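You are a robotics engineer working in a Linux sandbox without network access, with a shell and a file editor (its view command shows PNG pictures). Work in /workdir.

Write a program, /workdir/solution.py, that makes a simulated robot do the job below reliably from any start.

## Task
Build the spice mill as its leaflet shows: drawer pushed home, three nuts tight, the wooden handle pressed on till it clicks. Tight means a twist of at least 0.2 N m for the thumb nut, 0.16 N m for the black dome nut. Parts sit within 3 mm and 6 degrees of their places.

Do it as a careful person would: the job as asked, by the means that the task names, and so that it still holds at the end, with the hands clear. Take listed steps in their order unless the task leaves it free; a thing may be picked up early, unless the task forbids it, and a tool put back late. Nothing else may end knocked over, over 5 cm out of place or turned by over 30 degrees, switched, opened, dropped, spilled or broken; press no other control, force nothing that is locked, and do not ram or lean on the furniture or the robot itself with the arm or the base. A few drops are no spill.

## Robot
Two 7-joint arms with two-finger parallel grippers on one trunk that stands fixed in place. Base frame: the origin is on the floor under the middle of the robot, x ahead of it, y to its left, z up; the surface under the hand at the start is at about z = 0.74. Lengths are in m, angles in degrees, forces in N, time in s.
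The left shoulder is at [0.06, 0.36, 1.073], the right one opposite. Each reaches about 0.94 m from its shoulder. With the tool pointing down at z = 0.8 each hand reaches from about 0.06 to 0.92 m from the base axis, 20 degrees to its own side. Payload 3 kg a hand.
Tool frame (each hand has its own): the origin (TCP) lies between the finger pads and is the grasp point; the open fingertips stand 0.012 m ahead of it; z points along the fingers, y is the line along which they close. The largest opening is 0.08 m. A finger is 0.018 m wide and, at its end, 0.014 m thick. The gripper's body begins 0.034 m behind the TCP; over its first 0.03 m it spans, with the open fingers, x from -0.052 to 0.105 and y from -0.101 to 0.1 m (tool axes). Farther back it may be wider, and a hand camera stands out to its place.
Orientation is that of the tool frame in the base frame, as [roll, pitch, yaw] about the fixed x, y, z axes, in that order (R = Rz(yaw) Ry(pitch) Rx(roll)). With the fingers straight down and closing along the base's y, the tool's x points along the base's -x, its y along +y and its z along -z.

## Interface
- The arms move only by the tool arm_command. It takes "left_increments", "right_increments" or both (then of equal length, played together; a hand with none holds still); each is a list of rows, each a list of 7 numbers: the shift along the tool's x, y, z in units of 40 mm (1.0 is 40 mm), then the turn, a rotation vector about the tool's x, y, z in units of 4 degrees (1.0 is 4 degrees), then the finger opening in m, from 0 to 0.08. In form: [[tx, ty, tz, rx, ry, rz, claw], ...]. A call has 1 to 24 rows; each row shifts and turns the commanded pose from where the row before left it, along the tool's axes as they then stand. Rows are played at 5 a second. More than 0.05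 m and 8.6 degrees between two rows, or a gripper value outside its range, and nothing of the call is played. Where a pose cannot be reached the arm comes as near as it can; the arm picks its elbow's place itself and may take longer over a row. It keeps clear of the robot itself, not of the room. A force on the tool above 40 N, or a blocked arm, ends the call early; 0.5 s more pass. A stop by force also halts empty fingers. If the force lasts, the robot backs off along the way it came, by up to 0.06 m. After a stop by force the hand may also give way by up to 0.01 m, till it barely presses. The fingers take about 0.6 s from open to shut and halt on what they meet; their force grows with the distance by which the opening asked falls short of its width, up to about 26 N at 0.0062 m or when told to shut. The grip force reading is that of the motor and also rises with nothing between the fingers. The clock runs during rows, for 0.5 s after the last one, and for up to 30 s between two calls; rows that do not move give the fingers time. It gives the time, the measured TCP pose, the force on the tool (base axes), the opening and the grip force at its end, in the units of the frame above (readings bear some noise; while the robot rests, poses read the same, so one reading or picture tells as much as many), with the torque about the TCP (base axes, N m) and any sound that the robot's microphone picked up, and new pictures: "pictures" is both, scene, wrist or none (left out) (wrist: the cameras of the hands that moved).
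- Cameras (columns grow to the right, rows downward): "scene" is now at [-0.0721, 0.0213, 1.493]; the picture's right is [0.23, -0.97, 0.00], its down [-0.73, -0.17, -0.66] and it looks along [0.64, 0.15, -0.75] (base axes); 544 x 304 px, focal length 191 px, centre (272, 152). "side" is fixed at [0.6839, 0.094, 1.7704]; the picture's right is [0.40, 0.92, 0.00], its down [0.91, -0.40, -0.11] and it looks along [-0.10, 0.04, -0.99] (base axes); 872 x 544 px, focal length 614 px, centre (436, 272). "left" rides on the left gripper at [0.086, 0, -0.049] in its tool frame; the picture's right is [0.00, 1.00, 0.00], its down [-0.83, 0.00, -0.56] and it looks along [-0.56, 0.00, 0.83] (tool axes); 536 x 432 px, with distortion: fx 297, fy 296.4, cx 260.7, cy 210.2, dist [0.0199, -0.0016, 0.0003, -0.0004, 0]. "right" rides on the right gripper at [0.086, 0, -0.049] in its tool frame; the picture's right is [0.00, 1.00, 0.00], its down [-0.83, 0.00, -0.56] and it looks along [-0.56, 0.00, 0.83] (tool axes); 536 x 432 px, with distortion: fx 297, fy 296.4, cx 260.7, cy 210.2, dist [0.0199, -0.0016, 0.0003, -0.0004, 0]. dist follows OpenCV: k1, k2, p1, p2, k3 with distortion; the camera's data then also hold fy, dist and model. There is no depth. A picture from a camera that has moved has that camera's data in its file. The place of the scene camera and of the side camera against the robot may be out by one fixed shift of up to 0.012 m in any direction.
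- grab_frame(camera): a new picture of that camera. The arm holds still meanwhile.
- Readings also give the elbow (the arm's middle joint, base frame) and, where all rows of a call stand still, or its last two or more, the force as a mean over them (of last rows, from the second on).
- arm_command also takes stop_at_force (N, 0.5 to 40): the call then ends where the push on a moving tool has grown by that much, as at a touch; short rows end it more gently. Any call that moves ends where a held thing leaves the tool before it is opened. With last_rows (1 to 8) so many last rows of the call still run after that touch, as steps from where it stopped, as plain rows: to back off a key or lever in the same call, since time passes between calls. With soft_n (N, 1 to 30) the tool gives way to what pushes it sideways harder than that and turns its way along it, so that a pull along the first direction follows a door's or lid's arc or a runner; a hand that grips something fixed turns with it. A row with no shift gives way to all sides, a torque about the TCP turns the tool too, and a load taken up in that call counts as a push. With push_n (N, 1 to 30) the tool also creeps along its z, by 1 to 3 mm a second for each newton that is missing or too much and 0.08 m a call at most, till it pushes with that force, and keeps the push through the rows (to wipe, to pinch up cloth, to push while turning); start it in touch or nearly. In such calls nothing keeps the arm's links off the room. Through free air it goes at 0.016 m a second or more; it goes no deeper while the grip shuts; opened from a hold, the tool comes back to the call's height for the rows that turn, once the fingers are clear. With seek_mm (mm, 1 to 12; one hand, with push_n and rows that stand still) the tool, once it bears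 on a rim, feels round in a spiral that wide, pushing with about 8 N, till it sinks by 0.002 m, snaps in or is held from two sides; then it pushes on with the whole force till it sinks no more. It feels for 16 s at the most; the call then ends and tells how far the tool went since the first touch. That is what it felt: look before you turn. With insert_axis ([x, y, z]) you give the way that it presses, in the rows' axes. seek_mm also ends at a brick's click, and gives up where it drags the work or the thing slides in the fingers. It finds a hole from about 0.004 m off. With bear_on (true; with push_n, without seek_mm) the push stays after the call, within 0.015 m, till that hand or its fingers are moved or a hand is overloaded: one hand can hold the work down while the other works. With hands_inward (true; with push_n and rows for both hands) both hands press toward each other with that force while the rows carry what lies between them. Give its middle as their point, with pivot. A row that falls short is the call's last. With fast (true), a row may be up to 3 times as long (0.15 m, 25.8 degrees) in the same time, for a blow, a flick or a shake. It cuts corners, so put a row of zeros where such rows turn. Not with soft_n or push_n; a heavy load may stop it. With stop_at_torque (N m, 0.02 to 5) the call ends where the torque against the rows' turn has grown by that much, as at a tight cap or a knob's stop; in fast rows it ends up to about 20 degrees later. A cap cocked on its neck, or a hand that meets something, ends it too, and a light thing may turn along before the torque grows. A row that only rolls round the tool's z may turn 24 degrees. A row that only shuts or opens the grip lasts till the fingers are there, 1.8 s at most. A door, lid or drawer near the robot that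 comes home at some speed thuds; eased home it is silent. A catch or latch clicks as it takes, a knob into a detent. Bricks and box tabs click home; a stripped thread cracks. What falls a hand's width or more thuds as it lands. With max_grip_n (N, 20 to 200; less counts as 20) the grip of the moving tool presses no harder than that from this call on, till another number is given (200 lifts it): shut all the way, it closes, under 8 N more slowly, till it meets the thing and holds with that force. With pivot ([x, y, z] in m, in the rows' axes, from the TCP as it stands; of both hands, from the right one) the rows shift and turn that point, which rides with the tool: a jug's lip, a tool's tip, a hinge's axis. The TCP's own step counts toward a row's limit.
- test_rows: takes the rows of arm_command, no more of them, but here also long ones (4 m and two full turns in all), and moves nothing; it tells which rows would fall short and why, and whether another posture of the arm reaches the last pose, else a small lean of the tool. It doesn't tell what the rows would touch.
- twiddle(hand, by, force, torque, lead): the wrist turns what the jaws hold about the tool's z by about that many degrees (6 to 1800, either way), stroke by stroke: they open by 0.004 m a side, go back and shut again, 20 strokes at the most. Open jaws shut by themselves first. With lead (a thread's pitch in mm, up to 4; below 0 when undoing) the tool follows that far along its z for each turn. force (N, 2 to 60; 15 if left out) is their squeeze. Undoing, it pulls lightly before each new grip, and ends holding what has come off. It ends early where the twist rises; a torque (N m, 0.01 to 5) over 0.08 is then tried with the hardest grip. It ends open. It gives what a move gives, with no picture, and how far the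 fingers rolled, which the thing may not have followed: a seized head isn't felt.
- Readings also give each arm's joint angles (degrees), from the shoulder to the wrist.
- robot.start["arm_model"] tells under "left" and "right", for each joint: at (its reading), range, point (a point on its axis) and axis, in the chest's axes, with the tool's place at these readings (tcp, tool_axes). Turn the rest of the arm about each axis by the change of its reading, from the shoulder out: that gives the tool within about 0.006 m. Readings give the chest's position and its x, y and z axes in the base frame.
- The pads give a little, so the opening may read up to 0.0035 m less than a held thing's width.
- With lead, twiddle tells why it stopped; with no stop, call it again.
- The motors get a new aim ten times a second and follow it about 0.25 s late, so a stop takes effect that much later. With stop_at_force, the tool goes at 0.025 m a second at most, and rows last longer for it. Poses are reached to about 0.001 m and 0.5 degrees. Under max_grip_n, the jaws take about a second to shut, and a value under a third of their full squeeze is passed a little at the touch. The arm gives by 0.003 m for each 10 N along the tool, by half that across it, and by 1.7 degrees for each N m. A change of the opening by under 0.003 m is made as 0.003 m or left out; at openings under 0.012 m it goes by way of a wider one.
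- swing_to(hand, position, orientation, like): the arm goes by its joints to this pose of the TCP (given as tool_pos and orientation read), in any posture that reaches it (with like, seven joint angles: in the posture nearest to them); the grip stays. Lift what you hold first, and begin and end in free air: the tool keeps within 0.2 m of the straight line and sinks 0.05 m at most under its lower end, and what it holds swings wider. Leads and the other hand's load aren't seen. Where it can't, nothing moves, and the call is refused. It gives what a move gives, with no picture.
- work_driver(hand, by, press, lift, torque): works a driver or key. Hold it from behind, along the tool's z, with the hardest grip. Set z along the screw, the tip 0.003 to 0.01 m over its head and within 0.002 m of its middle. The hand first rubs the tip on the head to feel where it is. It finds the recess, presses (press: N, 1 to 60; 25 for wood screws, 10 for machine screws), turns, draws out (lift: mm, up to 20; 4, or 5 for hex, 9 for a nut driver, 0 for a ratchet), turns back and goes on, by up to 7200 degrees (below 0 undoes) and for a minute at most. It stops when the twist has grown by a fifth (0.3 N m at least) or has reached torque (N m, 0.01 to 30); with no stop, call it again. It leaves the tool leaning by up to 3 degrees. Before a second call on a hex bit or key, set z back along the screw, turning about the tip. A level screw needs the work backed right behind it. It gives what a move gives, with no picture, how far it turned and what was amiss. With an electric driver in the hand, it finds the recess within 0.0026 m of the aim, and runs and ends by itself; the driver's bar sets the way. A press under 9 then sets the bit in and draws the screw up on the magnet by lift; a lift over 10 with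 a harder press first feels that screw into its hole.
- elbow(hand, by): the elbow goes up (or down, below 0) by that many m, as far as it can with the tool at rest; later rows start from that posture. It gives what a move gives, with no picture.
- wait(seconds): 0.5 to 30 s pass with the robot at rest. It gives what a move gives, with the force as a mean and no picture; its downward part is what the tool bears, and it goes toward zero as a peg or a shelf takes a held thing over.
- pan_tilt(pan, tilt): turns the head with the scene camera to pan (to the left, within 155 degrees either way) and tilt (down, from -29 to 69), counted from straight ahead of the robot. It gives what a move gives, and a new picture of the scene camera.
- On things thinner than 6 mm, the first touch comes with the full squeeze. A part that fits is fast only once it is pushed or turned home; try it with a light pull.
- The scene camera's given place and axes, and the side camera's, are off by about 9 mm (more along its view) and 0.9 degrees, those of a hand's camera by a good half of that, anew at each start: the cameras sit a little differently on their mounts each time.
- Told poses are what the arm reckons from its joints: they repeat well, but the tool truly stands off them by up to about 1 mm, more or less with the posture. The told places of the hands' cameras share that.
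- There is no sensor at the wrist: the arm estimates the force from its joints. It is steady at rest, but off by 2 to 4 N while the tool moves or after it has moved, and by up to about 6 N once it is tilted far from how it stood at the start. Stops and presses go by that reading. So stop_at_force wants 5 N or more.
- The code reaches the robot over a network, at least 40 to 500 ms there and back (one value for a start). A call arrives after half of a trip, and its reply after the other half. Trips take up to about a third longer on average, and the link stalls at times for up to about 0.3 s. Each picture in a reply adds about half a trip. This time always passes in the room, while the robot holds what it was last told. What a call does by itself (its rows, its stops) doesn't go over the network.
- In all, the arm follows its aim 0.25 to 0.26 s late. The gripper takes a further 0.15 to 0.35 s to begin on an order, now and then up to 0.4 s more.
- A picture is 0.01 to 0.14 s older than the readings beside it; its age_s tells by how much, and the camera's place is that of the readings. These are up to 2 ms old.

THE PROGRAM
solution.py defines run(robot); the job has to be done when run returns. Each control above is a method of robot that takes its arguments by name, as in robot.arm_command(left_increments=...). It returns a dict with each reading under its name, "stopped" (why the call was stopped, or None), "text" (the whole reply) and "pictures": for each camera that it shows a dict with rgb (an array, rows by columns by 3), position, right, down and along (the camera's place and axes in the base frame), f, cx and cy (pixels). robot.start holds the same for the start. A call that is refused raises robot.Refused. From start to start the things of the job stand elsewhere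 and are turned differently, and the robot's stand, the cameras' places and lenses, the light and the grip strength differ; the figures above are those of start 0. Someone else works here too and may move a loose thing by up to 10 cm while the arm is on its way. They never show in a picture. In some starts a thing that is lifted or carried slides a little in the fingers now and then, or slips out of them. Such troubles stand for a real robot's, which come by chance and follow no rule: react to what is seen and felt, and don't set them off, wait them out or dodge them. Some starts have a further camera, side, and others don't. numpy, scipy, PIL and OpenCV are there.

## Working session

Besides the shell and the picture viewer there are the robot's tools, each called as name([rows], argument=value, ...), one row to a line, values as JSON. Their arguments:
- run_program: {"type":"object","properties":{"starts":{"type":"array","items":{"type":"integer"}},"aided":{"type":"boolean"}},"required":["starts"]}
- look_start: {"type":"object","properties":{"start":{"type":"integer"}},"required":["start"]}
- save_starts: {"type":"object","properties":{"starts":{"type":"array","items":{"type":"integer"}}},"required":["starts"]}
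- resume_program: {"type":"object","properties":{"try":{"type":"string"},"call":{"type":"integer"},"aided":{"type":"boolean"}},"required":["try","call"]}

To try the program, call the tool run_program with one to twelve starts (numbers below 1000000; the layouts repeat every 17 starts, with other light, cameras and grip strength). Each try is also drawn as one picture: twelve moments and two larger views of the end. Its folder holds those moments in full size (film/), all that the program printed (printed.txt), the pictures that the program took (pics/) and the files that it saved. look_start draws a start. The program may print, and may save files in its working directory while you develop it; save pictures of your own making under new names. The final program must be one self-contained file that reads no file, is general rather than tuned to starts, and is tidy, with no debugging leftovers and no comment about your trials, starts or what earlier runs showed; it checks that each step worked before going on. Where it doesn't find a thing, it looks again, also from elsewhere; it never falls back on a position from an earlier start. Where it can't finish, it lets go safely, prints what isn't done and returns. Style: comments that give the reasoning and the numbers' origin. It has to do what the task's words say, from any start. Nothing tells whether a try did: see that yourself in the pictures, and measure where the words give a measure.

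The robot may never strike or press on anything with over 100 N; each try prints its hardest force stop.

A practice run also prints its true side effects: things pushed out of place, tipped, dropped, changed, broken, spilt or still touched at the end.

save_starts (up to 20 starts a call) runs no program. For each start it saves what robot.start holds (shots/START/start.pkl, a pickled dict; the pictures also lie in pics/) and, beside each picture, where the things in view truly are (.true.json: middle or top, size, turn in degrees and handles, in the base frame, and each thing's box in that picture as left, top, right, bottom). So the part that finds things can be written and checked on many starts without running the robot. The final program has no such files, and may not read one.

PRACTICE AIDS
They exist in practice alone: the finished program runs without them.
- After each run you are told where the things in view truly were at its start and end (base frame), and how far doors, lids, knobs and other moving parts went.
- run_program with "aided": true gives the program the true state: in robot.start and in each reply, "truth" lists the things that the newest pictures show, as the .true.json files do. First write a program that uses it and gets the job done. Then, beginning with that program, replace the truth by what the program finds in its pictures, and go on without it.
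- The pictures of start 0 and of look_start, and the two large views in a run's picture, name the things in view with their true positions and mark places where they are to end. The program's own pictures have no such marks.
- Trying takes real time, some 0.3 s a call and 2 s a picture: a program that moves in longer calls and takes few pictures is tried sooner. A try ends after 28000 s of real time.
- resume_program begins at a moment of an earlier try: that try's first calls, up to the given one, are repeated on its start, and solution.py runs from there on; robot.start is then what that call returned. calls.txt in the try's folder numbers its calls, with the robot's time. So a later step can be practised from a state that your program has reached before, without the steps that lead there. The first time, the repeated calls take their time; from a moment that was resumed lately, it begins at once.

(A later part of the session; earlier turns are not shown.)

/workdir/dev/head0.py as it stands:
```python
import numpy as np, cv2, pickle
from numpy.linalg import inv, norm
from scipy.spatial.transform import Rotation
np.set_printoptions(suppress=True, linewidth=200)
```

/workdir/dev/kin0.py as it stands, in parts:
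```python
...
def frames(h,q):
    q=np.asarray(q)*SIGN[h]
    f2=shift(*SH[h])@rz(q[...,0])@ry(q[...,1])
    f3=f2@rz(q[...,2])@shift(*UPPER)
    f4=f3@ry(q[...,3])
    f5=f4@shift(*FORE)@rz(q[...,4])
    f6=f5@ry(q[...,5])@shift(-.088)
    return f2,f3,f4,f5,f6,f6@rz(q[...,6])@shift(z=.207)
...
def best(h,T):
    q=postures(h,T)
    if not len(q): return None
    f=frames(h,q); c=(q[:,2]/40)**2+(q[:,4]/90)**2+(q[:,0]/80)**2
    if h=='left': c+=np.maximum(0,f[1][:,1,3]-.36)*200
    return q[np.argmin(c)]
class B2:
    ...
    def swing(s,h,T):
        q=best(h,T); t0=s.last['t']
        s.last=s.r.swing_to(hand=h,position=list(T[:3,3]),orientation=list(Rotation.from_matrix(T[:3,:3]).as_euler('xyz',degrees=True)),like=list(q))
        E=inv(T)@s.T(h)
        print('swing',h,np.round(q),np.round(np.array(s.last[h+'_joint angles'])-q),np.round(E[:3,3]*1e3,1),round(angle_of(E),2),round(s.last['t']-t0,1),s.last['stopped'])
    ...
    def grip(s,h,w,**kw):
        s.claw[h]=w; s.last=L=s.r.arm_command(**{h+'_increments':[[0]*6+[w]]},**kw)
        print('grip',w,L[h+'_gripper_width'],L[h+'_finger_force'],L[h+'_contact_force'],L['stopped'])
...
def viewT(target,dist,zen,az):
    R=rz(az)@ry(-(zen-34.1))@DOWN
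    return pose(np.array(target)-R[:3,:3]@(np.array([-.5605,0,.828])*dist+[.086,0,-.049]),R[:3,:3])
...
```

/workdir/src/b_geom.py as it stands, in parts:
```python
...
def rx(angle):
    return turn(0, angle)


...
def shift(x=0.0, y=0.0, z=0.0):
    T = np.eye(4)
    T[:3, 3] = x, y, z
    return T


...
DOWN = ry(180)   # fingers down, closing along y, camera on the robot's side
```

```bash
cd /workdir; cat $(ls -d runs/* | tail -1)/printed.txt | sed -e 's/^line \(left\|right\) \[[^]]*\]/line/' | cut -c1-200
```

```text
swing right [ 37.   7.   3. 135.  -1.  38.  70.] [-0. -0.  0. -0.  0.  0.  0.] [ 0.   0.  -0.3] 0.33 1.9 None
grip 0.03 0.0301 0.0 [-1.8, 0.9, 1.3] None
line [-0.2 -0.1  0.4] 0.17 [-1.5, -0.3, 0.7] [0.05, -0.11, -0.03] 0.0301 0.2 None
grip 0 0.012 42.1 [-2.6, 2.4, 0.0] None
[-2.5, 2.4, 0.6]
line [-0.2 -0.8  3.9] 0.33 [-0.5, 2.7, -12.2] [-0.19, -0.04, -0.04] 0.012 41.8 None
   TRUE mill case [0.483, 0.019, 0.803] -119.0 0
line [ 0.1 -0.5 -3.8] 0.81 [-2.0, -0.5, -13.8] [-0.85, 0.4, -0.17] 0.0132 42.3 None
   TRUE mill case [0.482, 0.016, 0.81] -119.0 6
line [ 0.6  0.6 -0.1] 0.73 [-0.8, -0.3, -17.7] [-0.84, 0.41, -0.23] 0.0145 42.2 None
   TRUE mill case [0.481, 0.016, 0.813] -119.0 8
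line [-0.7 -0.  -0.2] 0.41 [-1.2, -0.1, -17.1] [-1.1, 0.53, -0.15] 0.0145 41.8 None
   TRUE mill case [0.481, 0.014, 0.832] -119.0 9
line [-0.2 -0.4  0.1] 0.35 [-1.3, 0.4, -17.5] [-1.08, -0.48, 0.04] 0.0149 42.4 None
   TRUE mill case [0.342, 0.048, 0.831] -69.0 10
line [ -0.5  -0.9 -17.7] 0.1 [-1.9, 0.4, -16.5] [-1.09, -0.53, -0.18] 0.0139 42.2 stopped in row 10 (right hand): the force on the tool changed by as much as was asked; the commanded pose now lies on 
   TRUE mill case [0.341, 0.049, 0.811] -68.0 7
grip 0.03 0.03 1.1 [-0.2, -0.1, 0.4] None
line [0.3 0.2 1.8] 0.14 [-1.0, 0.7, 1.8] [-0.23, -0.01, -0.13] 0.0298 0.0 None
   TRUE mill case [0.342, 0.046, 0.802] -68.0 0
swing right [ -4. -39.  -3. 150.  -2.  68.  -5.] [ 0. -0. -0.  0.  0. -0. -0.] [ 0.5  0.2 -0.4] 0.41 3.0 None
tilt 0
swing left [ 12.  15.   8. 129.  -3.  36.  22.] [-2.  0.  2. -0. -1.  0.  1.] [ 0.1  0.  -0.1] 0.25 1.9 None
grip 0.02 0.0196 0.1 [0.2, 1.0, -2.0] None
line [-0.4  0.4 -0.2] 0.36 [-0.4, 0.9, -1.0] [-0.11, -0.02, -0.09] 0.0196 0.0 None
line [ 0.2 -0.5 -0.6] 0.24 [0.2, -0.2, -1.3] [-0.01, 0.1, -0.03] 0.0196 0.0 None
grip 0 0.0056 41.8 [-0.1, -0.9, 2.0] None
   TRUE copper hopper [0.569, 0.219, 0.76] -117.0 0
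line [ 0.4 -0.3 40.1] 0.22 [0.9, 1.0, -3.2] [-0.08, 0.13, -0.1] 0.0 32.3 stopped in row 3 (left hand): the held thing left the tool; the commanded pose is now the measured one
   TRUE copper hopper [0.571, 0.227, 0.76] -117.0 0
line [ 0.3 -1.  -3. ] 0.24 [-0.6, 0.7, -0.9] [-0.1, 0.14, -0.05] 0.0 32.2 stopped in row 3 (left hand): the force on the tool changed by as much as was asked; the commanded pose now lies on the row's 
grip 0.02 0.0199 0.1 [0.7, -0.8, -1.5] None
line [ 0.   0.2 -0.5] 0.22 [0.8, 0.5, -0.8] [-0.08, 0.12, -0.15] 0.0199 0.1 None
line [ 0.1 -0.1  1.4] 0.22 [-0.6, 0.8, -2.3] [-0.12, -0.06, -0.11] 0.0199 0.1 None
tilt 20
swing left [ 16.  19.   7. 122. -27.  50.  43.] [ 1. -0. -1.  0.  0. -0. -0.] [-0.1  0.5  0.2] 0.14 2.4 None
grip 0.02 0.0199 0.1 [-1.5, -3.1, -1.6] None
line [-0.3 -0.2 -0.1] 0.41 [0.2, -1.0, 1.4] [0.08, 0.08, -0.1] 0.0199 0.1 None
line [-0.6  0.  -0.3] 0.14 [-0.8, -2.4, 0.5] [0.26, -0.09, -0.15] 0.0199 0.0 None
grip 0 0.0076 42.4 [0.2, 0.7, 2.7] None
   TRUE copper hopper [0.572, 0.227, 0.761] -117.0 1
line [ 0.6 -0.3  1.4] 0.41 [0.9, -0.4, -5.4] [0.18, 0.16, -0.17] 0.0058 41.4 None
   TRUE copper hopper [0.571, 0.221, 0.798] -119.0 17
line [ -0.1   6.6 -16. ] 0.41 [-0.2, -1.4, -2.3] [0.22, -0.13, -0.23] 0.0058 42.1 stopped in row 8 (left hand): the force on the tool changed by as much as was asked; the commanded pose now lies on th
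grip 0.02 0.0199 0.4 [-0.4, -1.9, -0.8] None
line [ 0.1  0.2 -0.6] 0.41 [0.9, 1.0, -2.8] [0.04, 0.1, -0.31] 0.0199 0.1 None
line [-0.1  0.4  1.1] 0.1 [1.1, -1.8, -3.0] [0.31, 0.11, -0.16] 0.0199 0.1 None
tilt 30
swing left [ 24.  23.   3. 117. -33.  60.  49.] [-1. -0.  1.  0. -0. -0.  0.] [ 0.  -0.2 -0. ] 0.33 2.1 None
grip 0.02 0.0199 0.1 [0.2, -1.0, 0.1] None
line [ 0.   0.6 -0.2] 0.22 [0.6, -1.5, 0.5] [0.24, 0.09, -0.17] 0.0199 0.1 None
line [ 0.4 -0.5  0.1] 0.36 [-0.4, -2.0, 0.7] [0.21, -0.1, -0.18] 0.0199 0.1 None
grip 0 0.0063 42.2 [-0.5, -0.9, 2.9] None
   TRUE copper hopper [0.571, 0.216, 0.761] -116.0 1
line [ 0.5 -1.   1.6] 0.36 [0.1, -0.5, -1.1] [0.05, -0.01, -0.22] 0.0058 41.8 None
   TRUE copper hopper [0.571, 0.214, 0.803] -116.0 7
line [-1.4  1.9 -4.7] 0.46 [1.7, -1.3, -0.1] [0.21, 0.1, -0.14] 0.0058 42.1 stopped in row 11 (left hand): the force on the tool changed by as much as was asked; the commanded pose now lies on the row
grip 0.02 0.0199 0.0 [-0.2, -1.6, -1.2] None
line [ 0.5  0.7 -0.6] 0.22 [0.9, 0.3, -1.3] [0.14, 0.01, -0.24] 0.0199 0.0 None
line [-0.5 -0.1  0.6] 0.28 [0.3, 0.0, -2.0] [0.09, 0.04, -0.27] 0.0199 0.0 None
```

```bash
cd /workdir/dev
cat > t4.py <<'E'
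def camT(x,y,z,zen,az): return viewT([x,y,z],0,zen,az)
SURV={'left':[(.36,.32,1.1,12,0),(.44,.32,1.1,12,0),(.52,.32,1.1,12,0),(.60,.32,1.1,12,0),(.67,.32,1.1,20,0),(.62,.24,1.1,22,-80),(.54,.24,1.1,22,-80),(.46,.24,1.1,22,-80),(.56,.2,1.08,20,-170)],
 'right':[(.36,-.1,1.1,12,0),(.44,-.1,1.1,12,0),(.52,-.1,1.1,12,0),(.60,-.1,1.1,12,0),(.67,-.1,1.1,22,0),(.62,-.06,1.1,25,70),(.54,-.06,1.1,25,70),(.46,-.06,1.1,25,70),(.58,-.02,1.08,20,170)]}
def run(robot):
    b=B2(robot); out=[]
    b.swing('right',shift(.4,-.4,1.12)@DOWN)
    for h in SURV:
        for i,a in enumerate(SURV[h]):
            b.swing(h,camT(*a)); r=robot.grab_frame(camera=h); out.append((h,r['pictures'][h],r[h+'_tool_pos'],r[h+'_orientation']))
        b.swing(h,shift(.35,.35 if h=='left' else -.4,1.15)@DOWN)
        b.grip(h,0); b.grip(h,.08)
    pickle.dump(out,open('survey.pkl','wb'))
    print('\n'*2000)
E
cat head0.py ../src/b_geom.py kin0.py t4.py > ../solution.py; cd ..; python3 -c "
from solution import *
for h in SURV:
  for a in SURV[h]:
    q=best(h,camT(*a)); print(h,a,None if q is None else (np.round(q),np.round(frames(h,q)[1][:3,3],2),np.round(frames(h,q)[3][:3,3],2)))
"
```

```text
left (0.36, 0.32, 1.1, 12, 0) (array([  3., -15.,   2., 140.,   3.,  77.,   4.]), array([0.06, 0.36, 1.4 ]), array([0.42, 0.33, 1.25]))
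left (0.44, 0.32, 1.1, 12, 0) (array([ 14.,  -2., -10., 125.,   1.,  78.,   4.]), array([0.13, 0.36, 1.39]), array([0.5 , 0.33, 1.25]))
left (0.52, 0.32, 1.1, 12, 0) (array([ -0.,  12.,   5., 108.,   1.,  82.,   4.]), array([0.2 , 0.35, 1.37]), array([0.58, 0.33, 1.25]))
left (0.6, 0.32, 1.1, 12, 0) (array([ 1., 26.,  4., 87., -0., 89.,  4.]), array([0.27, 0.35, 1.32]), array([0.66, 0.33, 1.25]))
left (0.67, 0.32, 1.1, 20, 0) (array([ 1., 37.,  3., 69., -1., 89.,  4.]), array([0.32, 0.35, 1.28]), array([0.71, 0.33, 1.25]))
left (0.62, 0.24, 1.1, 22, -80) (array([ 17.,  15.,   4., 103., -12.,  69., -53.]), array([0.21, 0.31, 1.36]), array([0.56, 0.16, 1.25]))
left (0.54, 0.24, 1.1, 22, -80) (array([ 19.,   3.,   6., 120., -11.,  65., -50.]), array([0.15, 0.32, 1.38]), array([0.48, 0.17, 1.25]))
left (0.46, 0.24, 1.1, 22, -80) (array([ 23.,  -9.,   6., 134., -10.,  63., -47.]), array([0.09, 0.34, 1.4 ]), array([0.41, 0.17, 1.25]))
left (0.56, 0.2, 1.08, 20, -170) (array([  22.,  -15.,    1.,  148.,  -13.,   36., -137.]), array([0.06, 0.36, 1.4 ]), array([0.37, 0.23, 1.2 ]))
right (0.36, -0.1, 1.1, 12, 0) (array([  5.,  -4.,  26., 128.,  13.,  75.,  25.]), array([ 0.11, -0.32,  1.39]), array([ 0.43, -0.14,  1.24]))
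right (0.44, -0.1, 1.1, 12, 0) (array([ 11.,   9.,  17., 113.,   8.,  78.,  25.]), array([ 0.18, -0.31,  1.37]), array([ 0.51, -0.14,  1.24]))
right (0.52, -0.1, 1.1, 12, 0) (array([20., 21.,  4., 95.,  8., 84., 22.]), array([ 0.24, -0.29,  1.34]), array([ 0.58, -0.13,  1.24]))
right (0.6, -0.1, 1.1, 12, 0) (array([16., 36.,  7., 71.,  4., 93., 22.]), array([ 0.3 , -0.28,  1.28]), array([ 0.66, -0.13,  1.24]))
right (0.67, -0.1, 1.1, 22, 0) (array([21., 50., -2., 46.,  6., 95., 19.]), array([ 0.34, -0.26,  1.21]), array([ 0.71, -0.13,  1.25]))
right (0.62, -0.06, 1.1, 25, 70) (array([ 27.,  34.,  10.,  74., -11.,  80., -32.]), array([ 0.27, -0.24,  1.29]), array([ 0.59, -0.01,  1.25]))
right (0.54, -0.06, 1.1, 25, 70) (array([ 32.,  20.,   7.,  95.,  -7.,  73., -29.]), array([ 0.21, -0.25,  1.34]), array([ 0.51, -0.01,  1.25]))
right (0.46, -0.06, 1.1, 25, 70) (array([ 45.,   9.,  -3., 110.,  -4.,  69., -26.]), array([ 0.16, -0.27,  1.37]), array([ 0.43, -0.02,  1.25]))
right (0.58, -0.02, 1.08, 20, 170) (array([  44.,    4.,   -4.,  126.,  -16.,   42., -119.]), array([ 0.14, -0.29,  1.38]), array([ 0.41, -0.07,  1.2 ]))
```

run_program(starts=[0,1,2,3,5,6,7,8,9,10], aided=true)

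```text
start 0: the program crashed; ended at 4 s after 3 calls; force stops 0; side effects: none; picture: runs/007_start0/film.png
truly, at the start (base frame, m): mill case middle [0.585, 0.084, 0.802], turned -80.0 degrees; mill drawer middle [0.514, -0.1, 0.758], turned 93.0 degrees; grinding ring middle [0.689, 0.303, 0.751], turned -73.0 degrees; mill spindle middle [0.728, 0.156, 0.792], turned 79.0 degrees; copper hopper middle [0.43, 0.184, 0.76], turned 43.0 degrees; bridge bar middle [0.641, -0.142, 0.758], turned -91.0 degrees; nylon washer middle [0.757, -0.115, 0.756], turned -91.0 degrees; steel collar middle [0.751, 0.425, 0.748], turned -64.0 degrees; red crank middle [0.777, -0.14, 0.762], turned -122.0 degrees; thumb nut middle [0.577, 0.236, 0.747], turned 72.0 degrees; thumb nut middle [0.47, 0.429, 0.747], turned -26.0 degrees; black dome nut middle [0.659, 0.378, 0.751], turned -41.0 degrees; wooden crank handle middle [0.717, 0.056, 0.753], turned 128.0 degrees; brass post middle [0.5, -0.319, 0.787], turned -90.0 degrees; mill parts rest middle [0.696, -0.143, 0.747], turned -91.0 degrees; spindle holder middle [0.505, 0.35, 0.749], turned -90.0 degrees
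truly, at the end (base frame, m): mill case middle [0.585, 0.084, 0.802], turned -80.0 degrees; mill drawer middle [0.514, -0.1, 0.758], turned 93.0 degrees; grinding ring middle [0.689, 0.303, 0.751], turned -73.0 degrees; mill spindle middle [0.728, 0.156, 0.792], turned 79.0 degrees; copper hopper middle [0.43, 0.184, 0.76], turned 43.0 degrees; bridge bar middle [0.641, -0.142, 0.758], turned -91.0 degrees; nylon washer middle [0.757, -0.115, 0.756], turned -91.0 degrees; steel collar middle [0.751, 0.425, 0.748], turned -64.0 degrees; red crank middle [0.777, -0.14, 0.762], turned -122.0 degrees; thumb nut middle [0.577, 0.236, 0.747], turned 72.0 degrees; thumb nut middle [0.47, 0.429, 0.747], turned -26.0 degrees; black dome nut middle [0.659, 0.378, 0.751], turned -41.0 degrees; wooden crank handle middle [0.717, 0.056, 0.753], turned 128.0 degrees; spindle holder middle [0.505, 0.35, 0.749], turned -90.0 degrees; brass post middle [0.5, -0.407, 0.787], turned -90.0 degrees; brass post middle [0.5, -0.363, 0.787], turned -90.0 degrees
swing right [ -3. -39.  -3. 148.  -2.  72.  -5.] [ 0. -0.  0.  0. -0. -0.  0.] [ 0.  -0.1  0. ] 0.25 2.1 None
swing left [  3. -15.   2. 140.   3.  77.   4.] [-1. -0.  0.  0.  0. -0. -0.] [-0.3  0.5  0.1] 0.27 1.5 None
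Traceback (most recent call last):
  File "solution.py", line 163, in run
    b.swing(h,camT(*a)); r=robot.grab_frame(camera=h); out.append((h,r['pictures'][h],r[h+'_tool_pos'],r[h+'_orientation']))
                                                                                      ~^^^^^^^^^^^^^^^
KeyError: 'left_tool_pos'

start 1: the program crashed; ended at 3 s after 3 calls; force stops 0; side effects: none; picture: runs/007_start1/film.png
truly, at the start (base frame, m): mill case middle [0.512, 0.049, 0.802], turned -165.0 degrees; mill drawer middle [0.701, 0.131, 0.758], turned -12.0 degrees; grinding ring middle [0.57, 0.183, 0.751], turned 152.0 degrees; mill spindle middle [0.566, 0.425, 0.792], turned 45.0 degrees; copper hopper middle [0.663, 0.462, 0.76], turned -14.0 degrees; bridge bar middle [0.597, -0.13, 0.758], turned -85.0 degrees; nylon washer middle [0.709, -0.09, 0.756], turned -85.0 degrees; steel collar middle [0.345, 0.35, 0.748], turned -6.0 degrees; red crank middle [0.492, -0.097, 0.751], turned 114.0 degrees; thumb nut middle [0.616, 0.342, 0.747], turned 131.0 degrees; thumb nut middle [0.809, 0.394, 0.747], turned -124.0 degrees; black dome nut middle [0.598, 0.262, 0.751], turned 100.0 degrees; wooden crank handle middle [0.776, 0.009, 0.753], turned -95.0 degrees; spindle holder middle [0.505, 0.35, 0.749], turned -90.0 degrees; brass post middle [0.5, -0.319, 0.787], turned -90.0 degrees; mill parts rest middle [0.652, -0.125, 0.747], turned -85.0 degrees
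truly, at the end (base frame, m): mill case middle [0.512, 0.049, 0.802], turned -165.0 degrees; mill drawer middle [0.701, 0.131, 0.758], turned -12.0 degrees; grinding ring middle [0.57, 0.183, 0.751], turned 152.0 degrees; mill spindle middle [0.566, 0.425, 0.792], turned 45.0 degrees; copper hopper middle [0.663, 0.462, 0.76], turned -14.0 degrees; bridge bar middle [0.597, -0.13, 0.758], turned -85.0 degrees; nylon washer middle [0.709, -0.09, 0.756], turned -85.0 degrees; steel collar middle [0.345, 0.35, 0.748], turned -6.0 degrees; red crank middle [0.492, -0.097, 0.751], turned 114.0 degrees; thumb nut middle [0.616, 0.342, 0.747], turned 131.0 degrees; thumb nut middle [0.809, 0.394, 0.747], turned -124.0 degrees; black dome nut middle [0.598, 0.262, 0.751], turned 100.0 degrees; wooden crank handle middle [0.776, 0.009, 0.753], turned -95.0 degrees; spindle holder middle [0.505, 0.35, 0.749], turned -90.0 degrees; brass post middle [0.5, -0.407, 0.787], turned -90.0 degrees; brass post middle [0.5, -0.363, 0.787], turned -90.0 degrees
swing right [ -3. -39.  -3. 148.  -2.  72.  -5.] [-0. -0. -0.  0.  0. -0.  0.] [ 0.5  0.  -0.5] 0.2 1.9 None
swing left [  3. -15.   2. 140.   3.  77.   4.] [-0. -0.  0.  0. -0. -0.  0.] [-0.4 -0.2  0.1] 0.31 1.1 None
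Traceback (most recent call last):
  File "solution.py", line 163, in run
    b.swing(h,camT(*a)); r=robot.grab_frame(camera=h); out.append((h,r['pictures'][h],r[h+'_tool_pos'],r[h+'_orientation']))
                                                                                      ~^^^^^^^^^^^^^^^
KeyError: 'left_tool_pos'

start 2: the program crashed; ended at 4 s after 3 calls; force stops 0; side effects: none; picture: runs/007_start2/film.png
truly, at the start (base frame, m): mill case middle [0.48, 0.229, 0.802], turned -69.0 degrees; mill drawer middle [0.401, 0.021, 0.758], turned 156.0 degrees; grinding ring middle [0.664, 0.179, 0.751], turned -7.0 degrees; mill spindle middle [0.555, 0.477, 0.792], turned -56.0 degrees; copper hopper middle [0.84, 0.546, 0.76], turned -19.0 degrees; bridge bar middle [0.651, -0.005, 0.758], turned -104.0 degrees; nylon washer middle [0.77, -0.003, 0.756], turned -104.0 degrees; steel collar middle [0.737, 0.497, 0.748], turned 134.0 degrees; red crank middle [0.731, -0.083, 0.761], turned -104.0 degrees; thumb nut middle [0.669, 0.495, 0.747], turned -137.0 degrees; thumb nut middle [0.598, 0.162, 0.747], turned 46.0 degrees; black dome nut middle [0.899, 0.429, 0.751], turned -152.0 degrees; wooden crank handle middle [0.651, 0.245, 0.753], turned -162.0 degrees; mill parts rest middle [0.704, -0.018, 0.747], turned -104.0 degrees; spindle holder middle [0.596, 0.443, 0.749], turned -103.0 degrees; brass post middle [0.55, -0.219, 0.787], turned -90.0 degrees
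truly, at the end (base frame, m): mill case middle [0.48, 0.229, 0.802], turned -69.0 degrees; mill drawer middle [0.401, 0.021, 0.758], turned 156.0 degrees; grinding ring middle [0.664, 0.179, 0.751], turned -7.0 degrees; mill spindle middle [0.555, 0.477, 0.792], turned -56.0 degrees; copper hopper middle [0.84, 0.546, 0.76], turned -19.0 degrees; bridge bar middle [0.651, -0.005, 0.758], turned -104.0 degrees; nylon washer middle [0.77, -0.003, 0.756], turned -104.0 degrees; steel collar middle [0.737, 0.497, 0.748], turned 134.0 degrees; red crank middle [0.731, -0.083, 0.761], turned -104.0 degrees; thumb nut middle [0.669, 0.495, 0.747], turned -137.0 degrees; thumb nut middle [0.598, 0.162, 0.747], turned 46.0 degrees; black dome nut middle [0.899, 0.429, 0.751], turned -152.0 degrees; wooden crank handle middle [0.651, 0.245, 0.753], turned -162.0 degrees; spindle holder middle [0.596, 0.443, 0.749], turned -103.0 degrees; brass post middle [0.55, -0.351, 0.787], turned -90.0 degrees; brass post middle [0.55, -0.307, 0.787], turned -90.0 degrees
swing right [ -3. -39.  -3. 148.  -2.  72.  -5.] [ 0. -0. -0.  0.  0. -0. -0.] [ 0.1 -0.3 -0.3] 0.28 2.7 None
swing left [  3. -15.   2. 140.   3.  77.   4.] [-0. -0.  0.  0. -0. -0.  0.] [ 0.5 -0.8  0.2] 0.42 1.3 None
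Traceback (most recent call last):
  File "solution.py", line 163, in run
    b.swing(h,camT(*a)); r=robot.grab_frame(camera=h); out.append((h,r['pictures'][h],r[h+'_tool_pos'],r[h+'_orientation']))
                                                                                      ~^^^^^^^^^^^^^^^
KeyError: 'left_tool_pos'

start 3: the program crashed; ended at 4 s after 3 calls; force stops 0; side effects: none; picture: runs/007_start3/film.png
truly, at the start (base frame, m): mill case middle [0.545, 0.148, 0.802], turned -87.0 degrees; mill drawer middle [0.483, -0.016, 0.758], turned 4.0 degrees; grinding ring middle [0.388, 0.197, 0.751], turned 104.0 degrees; mill spindle middle [0.757, 0.48, 0.792], turned 52.0 degrees; copper hopper middle [0.699, 0.243, 0.76], turned 7.0 degrees; bridge bar middle [0.662, -0.03, 0.758], turned -87.0 degrees; nylon washer middle [0.775, 0.006, 0.756], turned -87.0 degrees; steel collar middle [0.394, 0.372, 0.748], turned 117.0 degrees; red crank middle [0.782, -0.085, 0.755], turned -148.0 degrees; thumb nut middle [0.648, 0.41, 0.747], turned -140.0 degrees; thumb nut middle [0.792, 0.489, 0.747], turned 144.0 degrees; black dome nut middle [0.748, 0.37, 0.751], turned 72.0 degrees; wooden crank handle middle [0.593, 0.336, 0.753], turned -51.0 degrees; spindle holder middle [0.505, 0.45, 0.749], turned -90.0 degrees; brass post middle [0.5, -0.219, 0.787], turned -90.0 degrees; mill parts rest middle [0.717, -0.027, 0.747], turned -87.0 degrees
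truly, at the end (base frame, m): mill case middle [0.545, 0.148, 0.802], turned -87.0 degrees; mill drawer middle [0.483, -0.016, 0.758], turned 4.0 degrees; grinding ring middle [0.388, 0.197, 0.751], turned 104.0 degrees; mill spindle middle [0.757, 0.48, 0.792], turned 52.0 degrees; copper hopper middle [0.699, 0.243, 0.76], turned 7.0 degrees; bridge bar middle [0.662, -0.03, 0.758], turned -87.0 degrees; nylon washer middle [0.775, 0.006, 0.756], turned -87.0 degrees; steel collar middle [0.394, 0.372, 0.748], turned 117.0 degrees; red crank middle [0.782, -0.085, 0.755], turned -148.0 degrees; thumb nut middle [0.648, 0.41, 0.747], turned -140.0 degrees; thumb nut middle [0.792, 0.489, 0.747], turned 144.0 degrees; black dome nut middle [0.748, 0.37, 0.751], turned 72.0 degrees; wooden crank handle middle [0.593, 0.336, 0.753], turned -51.0 degrees; spindle holder middle [0.505, 0.45, 0.749], turned -90.0 degrees; brass post middle [0.5, -0.351, 0.787], turned -90.0 degrees; brass post middle [0.5, -0.307, 0.787], turned -90.0 degrees
swing right [ -3. -39.  -3. 148.  -2.  72.  -5.] [-0.  0.  0.  0. -0. -0.  0.] [ 0.  -0.2 -0.1] 0.17 2.1 None
swing left [  3. -15.   2. 140.   3.  77.   4.] [-0. -0.  0.  0. -0. -0.  0.] [ 0.3 -0.5 -0.1] 0.35 1.4 None
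Traceback (most recent call last):
  File "solution.py", line 163, in run
    b.swing(h,camT(*a)); r=robot.grab_frame(camera=h); out.append((h,r['pictures'][h],r[h+'_tool_pos'],r[h+'_orientation']))
                                                                                      ~^^^^^^^^^^^^^^^
KeyError: 'left_tool_pos'

start 5: the program crashed; ended at 4 s after 3 calls; force stops 0; side effects: none; picture: runs/007_start5/film.png
truly, at the start (base frame, m): mill case middle [0.51, -0.015, 0.802], turned 1.0 degrees; mill drawer middle [0.415, 0.21, 0.758], turned -95.0 degrees; grinding ring middle [0.662, 0.349, 0.751], turned -114.0 degrees; mill spindle middle [0.556, 0.363, 0.792], turned -174.0 degrees; copper hopper middle [0.693, 0.129, 0.76], turned -175.0 degrees; bridge bar middle [0.626, -0.149, 0.758], turned -91.0 degrees; nylon washer middle [0.741, -0.121, 0.756], turned -91.0 degrees; steel collar middle [0.642, 0.22, 0.748], turned -61.0 degrees; red crank middle [0.724, -0.074, 0.751], turned -149.0 degrees; thumb nut middle [0.411, 0.472, 0.747], turned -54.0 degrees; thumb nut middle [0.764, 0.282, 0.747], turned 68.0 degrees; black dome nut middle [0.531, 0.206, 0.751], turned 154.0 degrees; wooden crank handle middle [0.642, 0.044, 0.753], turned 69.0 degrees; mill parts rest middle [0.681, -0.15, 0.747], turned -91.0 degrees; brass post middle [0.5, -0.319, 0.787], turned -90.0 degrees; spindle holder middle [0.505, 0.35, 0.749], turned -90.0 degrees
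truly, at the end (base frame, m): mill case middle [0.51, -0.015, 0.802], turned 1.0 degrees; mill drawer middle [0.415, 0.21, 0.758], turned -95.0 degrees; grinding ring middle [0.662, 0.349, 0.751], turned -114.0 degrees; mill spindle middle [0.556, 0.363, 0.792], turned -174.0 degrees; copper hopper middle [0.693, 0.129, 0.76], turned -175.0 degrees; bridge bar middle [0.626, -0.149, 0.758], turned -91.0 degrees; nylon washer middle [0.741, -0.121, 0.756], turned -91.0 degrees; steel collar middle [0.642, 0.22, 0.748], turned -61.0 degrees; red crank middle [0.724, -0.074, 0.751], turned -149.0 degrees; thumb nut middle [0.411, 0.472, 0.747], turned -54.0 degrees; thumb nut middle [0.764, 0.282, 0.747], turned 68.0 degrees; black dome nut middle [0.531, 0.206, 0.751], turned 154.0 degrees; wooden crank handle middle [0.642, 0.044, 0.753], turned 69.0 degrees; spindle holder middle [0.505, 0.35, 0.749], turned -90.0 degrees; brass post middle [0.5, -0.407, 0.787], turned -90.0 degrees; brass post middle [0.5, -0.363, 0.787], turned -90.0 degrees
swing right [ -3. -39.  -3. 148.  -2.  72.  -5.] [ 0. -0. -0.  0.  0. -0.  0.] [ 0.1 -0.3 -0.2] 0.17 1.9 None
swing left [  3. -15.   2. 140.   3.  77.   4.] [-1. -0.  1. -0.  0.  0. -0.] [ 0.4 -0.5 -0. ] 0.21 1.5 None
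Traceback (most recent call last):
  File "solution.py", line 163, in run
    b.swing(h,camT(*a)); r=robot.grab_frame(camera=h); out.append((h,r['pictures'][h],r[h+'_tool_pos'],r[h+'_orientation']))
                                                                                      ~^^^^^^^^^^^^^^^
KeyError: 'left_tool_pos'

start 6: the program crashed; ended at 4 s after 3 calls; force stops 0; side effects: none; picture: runs/007_start6/film.png
truly, at the start (base frame, m): mill case middle [0.551, 0.094, 0.802], turned 6.0 degrees; mill drawer middle [0.762, 0.077, 0.758], turned -84.0 degrees; grinding ring middle [0.361, 0.152, 0.751], turned -131.0 degrees; mill spindle middle [0.7, 0.439, 0.792], turned -148.0 degrees; copper hopper middle [0.743, 0.253, 0.76], turned 13.0 degrees; bridge bar middle [0.553, -0.17, 0.758], turned -69.0 degrees; nylon washer middle [0.649, -0.101, 0.756], turned -69.0 degrees; steel collar middle [0.381, 0.301, 0.748], turned 57.0 degrees; red crank middle [0.495, -0.018, 0.751], turned 160.0 degrees; thumb nut middle [0.774, 0.429, 0.747], turned 71.0 degrees; thumb nut middle [0.499, 0.465, 0.747], turned 136.0 degrees; black dome nut middle [0.64, 0.394, 0.751], turned 90.0 degrees; wooden crank handle middle [0.637, 0.226, 0.753], turned 49.0 degrees; spindle holder middle [0.505, 0.35, 0.749], turned -90.0 degrees; mill parts rest middle [0.604, -0.15, 0.747], turned -69.0 degrees; brass post middle [0.5, -0.319, 0.787], turned -90.0 degrees
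truly, at the end (base frame, m): mill case middle [0.551, 0.094, 0.802], turned 6.0 degrees; mill drawer middle [0.762, 0.077, 0.758], turned -84.0 degrees; grinding ring middle [0.361, 0.152, 0.751], turned -131.0 degrees; mill spindle middle [0.7, 0.439, 0.792], turned -148.0 degrees; copper hopper middle [0.743, 0.253, 0.76], turned 13.0 degrees; bridge bar middle [0.553, -0.17, 0.758], turned -69.0 degrees; nylon washer middle [0.649, -0.101, 0.756], turned -69.0 degrees; steel collar middle [0.381, 0.301, 0.748], turned 57.0 degrees; red crank middle [0.495, -0.018, 0.751], turned 160.0 degrees; thumb nut middle [0.774, 0.429, 0.747], turned 71.0 degrees; thumb nut middle [0.499, 0.465, 0.747], turned 136.0 degrees; black dome nut middle [0.64, 0.394, 0.751], turned 90.0 degrees; wooden crank handle middle [0.637, 0.226, 0.753], turned 49.0 degrees; spindle holder middle [0.505, 0.35, 0.749], turned -90.0 degrees; brass post middle [0.5, -0.407, 0.787], turned -90.0 degrees; brass post middle [0.5, -0.363, 0.787], turned -90.0 degrees
swing right [ -3. -39.  -3. 148.  -2.  72.  -5.] [-0. -0.  0.  0. -0. -0.  0.] [ 0.5 -0.2 -0.3] 0.14 2.1 None
swing left [  3. -15.   2. 140.   3.  77.   4.] [-1. -0.  1.  0.  0. -0.  0.] [ 0.3 -0.6 -0.1] 0.55 1.5 None
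Traceback (most recent call last):
  File "solution.py", line 163, in run
    b.swing(h,camT(*a)); r=robot.grab_frame(camera=h); out.append((h,r['pictures'][h],r[h+'_tool_pos'],r[h+'_orientation']))
                                                                                      ~^^^^^^^^^^^^^^^
KeyError: 'left_tool_pos'

start 7: the program crashed; ended at 4 s after 3 calls; force stops 0; side effects: none; picture: runs/007_start7/film.png
truly, at the start (base frame, m): mill case middle [0.733, 0.12, 0.802], turned -13.0 degrees; mill drawer middle [0.56, -0.123, 0.758], turned 128.0 degrees; grinding ring middle [0.596, 0.283, 0.751], turned 143.0 degrees; mill spindle middle [0.514, 0.388, 0.792], turned 130.0 degrees; copper hopper middle [0.757, 0.312, 0.76], turned -165.0 degrees; bridge bar middle [0.75, -0.079, 0.758], turned -94.0 degrees; nylon washer middle [0.867, -0.057, 0.756], turned -94.0 degrees; steel collar middle [0.758, 0.5, 0.748], turned 30.0 degrees; red crank middle [0.539, 0.11, 0.751], turned 145.0 degrees; thumb nut middle [0.701, 0.406, 0.747], turned -3.0 degrees; thumb nut middle [0.677, 0.466, 0.747], turned 36.0 degrees; black dome nut middle [0.846, -0.011, 0.751], turned -90.0 degrees; wooden crank handle middle [0.681, 0.002, 0.753], turned 81.0 degrees; spindle holder middle [0.605, 0.4, 0.749], turned -90.0 degrees; brass post middle [0.6, -0.269, 0.787], turned -90.0 degrees; brass post middle [0.6, -0.313, 0.787], turned -90.0 degrees
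truly, at the end (base frame, m): mill case middle [0.733, 0.12, 0.802], turned -13.0 degrees; mill drawer middle [0.56, -0.123, 0.758], turned 128.0 degrees; grinding ring middle [0.596, 0.283, 0.751], turned 143.0 degrees; mill spindle middle [0.514, 0.388, 0.792], turned 130.0 degrees; copper hopper middle [0.757, 0.312, 0.76], turned -165.0 degrees; bridge bar middle [0.75, -0.079, 0.758], turned -94.0 degrees; nylon washer middle [0.867, -0.057, 0.756], turned -94.0 degrees; steel collar middle [0.758, 0.5, 0.748], turned 30.0 degrees; red crank middle [0.539, 0.11, 0.751], turned 145.0 degrees; thumb nut middle [0.701, 0.406, 0.747], turned -3.0 degrees; thumb nut middle [0.677, 0.466, 0.747], turned 36.0 degrees; black dome nut middle [0.846, -0.011, 0.751], turned -90.0 degrees; wooden crank handle middle [0.681, 0.002, 0.753], turned 81.0 degrees; spindle holder middle [0.605, 0.4, 0.749], turned -90.0 degrees; brass post middle [0.6, -0.401, 0.787], turned -90.0 degrees; brass post middle [0.6, -0.357, 0.787], turned -90.0 degrees
swing right [ -3. -39.  -3. 148.  -2.  72.  -5.] [ 0. -0. -0.  0. -0. -0.  0.] [ 0.2 -0.3 -0.1] 0.17 2.1 None
swing left [  3. -15.   2. 140.   3.  77.   4.] [-1. -0.  1.  0.  0. -0. -0.] [0.1 0.1 0.2] 0.34 1.5 None
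Traceback (most recent call last):
  File "solution.py", line 163, in run
    b.swing(h,camT(*a)); r=robot.grab_frame(camera=h); out.append((h,r['pictures'][h],r[h+'_tool_pos'],r[h+'_orientation']))
                                                                                      ~^^^^^^^^^^^^^^^
KeyError: 'left_tool_pos'

start 8: the program crashed; ended at 4 s after 3 calls; force stops 0; side effects: none; picture: runs/007_start8/film.png
truly, at the start (base frame, m): mill case middle [0.601, 0.123, 0.802], turned -85.0 degrees; mill drawer middle [0.457, -0.146, 0.758], turned -130.0 degrees; grinding ring middle [0.58, -0.011, 0.751], turned 8.0 degrees; mill spindle middle [0.489, 0.146, 0.792], turned 105.0 degrees; copper hopper middle [0.612, 0.316, 0.76], turned -108.0 degrees; bridge bar middle [0.597, -0.133, 0.758], turned -107.0 degrees; nylon washer middle [0.715, -0.139, 0.756], turned -107.0 degrees; steel collar middle [0.706, 0.325, 0.748], turned -3.0 degrees; red crank middle [0.733, 0.151, 0.751], turned 174.0 degrees; thumb nut middle [0.709, 0.125, 0.747], turned -122.0 degrees; thumb nut middle [0.747, 0.477, 0.747], turned 54.0 degrees; black dome nut middle [0.682, 0.005, 0.751], turned 150.0 degrees; wooden crank handle middle [0.495, -0.034, 0.753], turned -70.0 degrees; spindle holder middle [0.505, 0.35, 0.749], turned -90.0 degrees; brass post middle [0.5, -0.319, 0.787], turned -90.0 degrees; mill parts rest middle [0.649, -0.149, 0.747], turned -107.0 degrees
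truly, at the end (base frame, m): mill case middle [0.601, 0.123, 0.802], turned -85.0 degrees; mill drawer middle [0.457, -0.146, 0.758], turned -130.0 degrees; grinding ring middle [0.58, -0.011, 0.751], turned 8.0 degrees; mill spindle middle [0.489, 0.146, 0.792], turned 105.0 degrees; copper hopper middle [0.612, 0.316, 0.76], turned -108.0 degrees; bridge bar middle [0.597, -0.133, 0.758], turned -107.0 degrees; nylon washer middle [0.715, -0.139, 0.756], turned -107.0 degrees; steel collar middle [0.706, 0.325, 0.748], turned -3.0 degrees; red crank middle [0.733, 0.151, 0.751], turned 174.0 degrees; thumb nut middle [0.709, 0.125, 0.747], turned -122.0 degrees; thumb nut middle [0.747, 0.477, 0.747], turned 54.0 degrees; black dome nut middle [0.682, 0.005, 0.751], turned 150.0 degrees; wooden crank handle middle [0.495, -0.034, 0.753], turned -70.0 degrees; spindle holder middle [0.505, 0.35, 0.749], turned -90.0 degrees; brass post middle [0.5, -0.407, 0.787], turned -90.0 degrees; brass post middle [0.5, -0.363, 0.787], turned -90.0 degrees
swing right [ -3. -39.  -3. 148.  -2.  72.  -5.] [-0.  0.  0.  0. -0. -0.  0.] [ 0.5 -0.3  0.3] 0.0 1.7 None
swing left [  3. -15.   2. 140.   3.  77.   4.] [ 1. -0. -1.  0. -0. -0.  0.] [ 0.1 -0.2 -0. ] 0.32 1.6 None
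Traceback (most recent call last):
  File "solution.py", line 163, in run
    b.swing(h,camT(*a)); r=robot.grab_frame(camera=h); out.append((h,r['pictures'][h],r[h+'_tool_pos'],r[h+'_orientation']))
                                                                                      ~^^^^^^^^^^^^^^^
KeyError: 'left_tool_pos'

start 9: the program crashed; ended at 5 s after 3 calls; force stops 0; side effects: none; picture: runs/007_start9/film.png
truly, at the start (base frame, m): mill case middle [0.617, 0.096, 0.802], turned -115.0 degrees; mill drawer middle [0.493, -0.158, 0.758], turned 73.0 degrees; grinding ring middle [0.398, -0.029, 0.751], turned 75.0 degrees; mill spindle middle [0.785, 0.284, 0.792], turned 130.0 degrees; copper hopper middle [0.618, 0.27, 0.76], turned 79.0 degrees; bridge bar middle [0.676, -0.172, 0.758], turned -62.0 degrees; nylon washer middle [0.763, -0.091, 0.756], turned -62.0 degrees; steel collar middle [0.569, 0.432, 0.748], turned 72.0 degrees; red crank middle [0.769, -0.177, 0.755], turned -153.0 degrees; thumb nut middle [0.72, 0.371, 0.747], turned -34.0 degrees; thumb nut middle [0.802, 0.376, 0.747], turned -161.0 degrees; black dome nut middle [0.439, 0.192, 0.751], turned 148.0 degrees; wooden crank handle middle [0.772, 0.112, 0.753], turned 47.0 degrees; spindle holder middle [0.505, 0.35, 0.749], turned -90.0 degrees; mill parts rest middle [0.724, -0.146, 0.747], turned -62.0 degrees; brass post middle [0.5, -0.319, 0.787], turned -90.0 degrees
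truly, at the end (base frame, m): mill case middle [0.617, 0.096, 0.802], turned -115.0 degrees; mill drawer middle [0.493, -0.158, 0.758], turned 73.0 degrees; grinding ring middle [0.398, -0.029, 0.751], turned 75.0 degrees; mill spindle middle [0.785, 0.284, 0.792], turned 130.0 degrees; copper hopper middle [0.618, 0.27, 0.76], turned 79.0 degrees; bridge bar middle [0.676, -0.172, 0.758], turned -62.0 degrees; nylon washer middle [0.763, -0.091, 0.756], turned -62.0 degrees; steel collar middle [0.569, 0.432, 0.748], turned 72.0 degrees; red crank middle [0.769, -0.177, 0.755], turned -153.0 degrees; thumb nut middle [0.72, 0.371, 0.747], turned -34.0 degrees; thumb nut middle [0.802, 0.376, 0.747], turned -161.0 degrees; black dome nut middle [0.439, 0.192, 0.751], turned 148.0 degrees; wooden crank handle middle [0.772, 0.112, 0.753], turned 47.0 degrees; spindle holder middle [0.505, 0.35, 0.749], turned -90.0 degrees; brass post middle [0.5, -0.407, 0.787], turned -90.0 degrees; brass post middle [0.5, -0.363, 0.787], turned -90.0 degrees
swing right [ -3. -39.  -3. 148.  -2.  72.  -5.] [ 0. -0.  0.  0. -0. -0.  0.] [0.3 0.3 0.1] 0.35 2.4 None
swing left [  3. -15.   2. 140.   3.  77.   4.] [-2. -0.  2.  0.  0. -0. -0.] [ 0.3 -0.3 -0.1] 0.1 1.7 None
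Traceback (most recent call last):
  File "solution.py", line 163, in run
    b.swing(h,camT(*a)); r=robot.grab_frame(camera=h); out.append((h,r['pictures'][h],r[h+'_tool_pos'],r[h+'_orientation']))
                                                                                      ~^^^^^^^^^^^^^^^
KeyError: 'left_tool_pos'

start 10: the program crashed; ended at 4 s after 3 calls; force stops 0; side effects: none; picture: runs/007_start10/film.png
truly, at the start (base frame, m): mill case middle [0.577, 0.184, 0.802], turned -96.0 degrees; mill drawer middle [0.34, 0.087, 0.758], turned 112.0 degrees; grinding ring middle [0.71, 0.331, 0.751], turned 123.0 degrees; mill spindle middle [0.617, 0.504, 0.792], turned 145.0 degrees; copper hopper middle [0.592, 0.41, 0.76], turned -92.0 degrees; bridge bar middle [0.608, 0.002, 0.758], turned -106.0 degrees; nylon washer middle [0.726, 0.0, 0.756], turned -106.0 degrees; steel collar middle [0.679, 0.463, 0.748], turned -19.0 degrees; red crank middle [0.751, -0.017, 0.762], turned -117.0 degrees; thumb nut middle [0.694, 0.398, 0.747], turned 58.0 degrees; thumb nut middle [0.449, 0.221, 0.747], turned -169.0 degrees; black dome nut middle [0.679, 0.163, 0.751], turned -123.0 degrees; wooden crank handle middle [0.486, 0.336, 0.753], turned -123.0 degrees; spindle holder middle [0.505, 0.45, 0.749], turned -90.0 degrees; mill parts rest middle [0.661, -0.013, 0.747], turned -106.0 degrees; brass post middle [0.5, -0.219, 0.787], turned -90.0 degrees
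truly, at the end (base frame, m): mill case middle [0.577, 0.184, 0.802], turned -96.0 degrees; mill drawer middle [0.34, 0.087, 0.758], turned 112.0 degrees; grinding ring middle [0.71, 0.331, 0.751], turned 123.0 degrees; mill spindle middle [0.617, 0.504, 0.792], turned 145.0 degrees; copper hopper middle [0.592, 0.41, 0.76], turned -92.0 degrees; bridge bar middle [0.608, 0.002, 0.758], turned -106.0 degrees; nylon washer middle [0.726, 0.0, 0.756], turned -106.0 degrees; steel collar middle [0.679, 0.463, 0.748], turned -19.0 degrees; red crank middle [0.751, -0.017, 0.762], turned -117.0 degrees; thumb nut middle [0.694, 0.398, 0.747], turned 58.0 degrees; thumb nut middle [0.449, 0.221, 0.747], turned -169.0 degrees; black dome nut middle [0.679, 0.163, 0.751], turned -123.0 degrees; wooden crank handle middle [0.486, 0.336, 0.753], turned -123.0 degrees; spindle holder middle [0.505, 0.45, 0.749], turned -90.0 degrees; brass post middle [0.5, -0.351, 0.787], turned -90.0 degrees; brass post middle [0.5, -0.307, 0.787], turned -90.0 degrees
swing right [ -3. -39.  -3. 148.  -2.  72.  -5.] [ 0. -0.  0.  0. -0. -0.  0.] [ 0.5 -0.4  0. ] 0.25 2.2 None
swing left [  3. -15.   2. 140.   3.  77.   4.] [-1. -0.  0.  0.  0. -0. -0.] [-0.2 -0.5 -0. ] 0.22 1.4 None
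Traceback (most recent call last):
  File "solution.py", line 163, in run
    b.swing(h,camT(*a)); r=robot.grab_frame(camera=h); out.append((h,r['pictures'][h],r[h+'_tool_pos'],r[h+'_orientation']))
                                                                                      ~^^^^^^^^^^^^^^^
KeyError: 'left_tool_pos'
```

```bash
cd /workdir; ls runs; grep -h "^grip 0 " runs/00[7-9]*/printed.txt runs/01*/printed.txt | cut -c1-24 | tr '\n' ';'
```

```text
002_start3
003_start0
004_start4
005_start4
006_start4
007_start0
007_start1
007_start10
007_start2
007_start3
007_start5
007_start6
007_start7
007_start8
007_start9grep: runs/01*/printed.txt: No such file or directory
```

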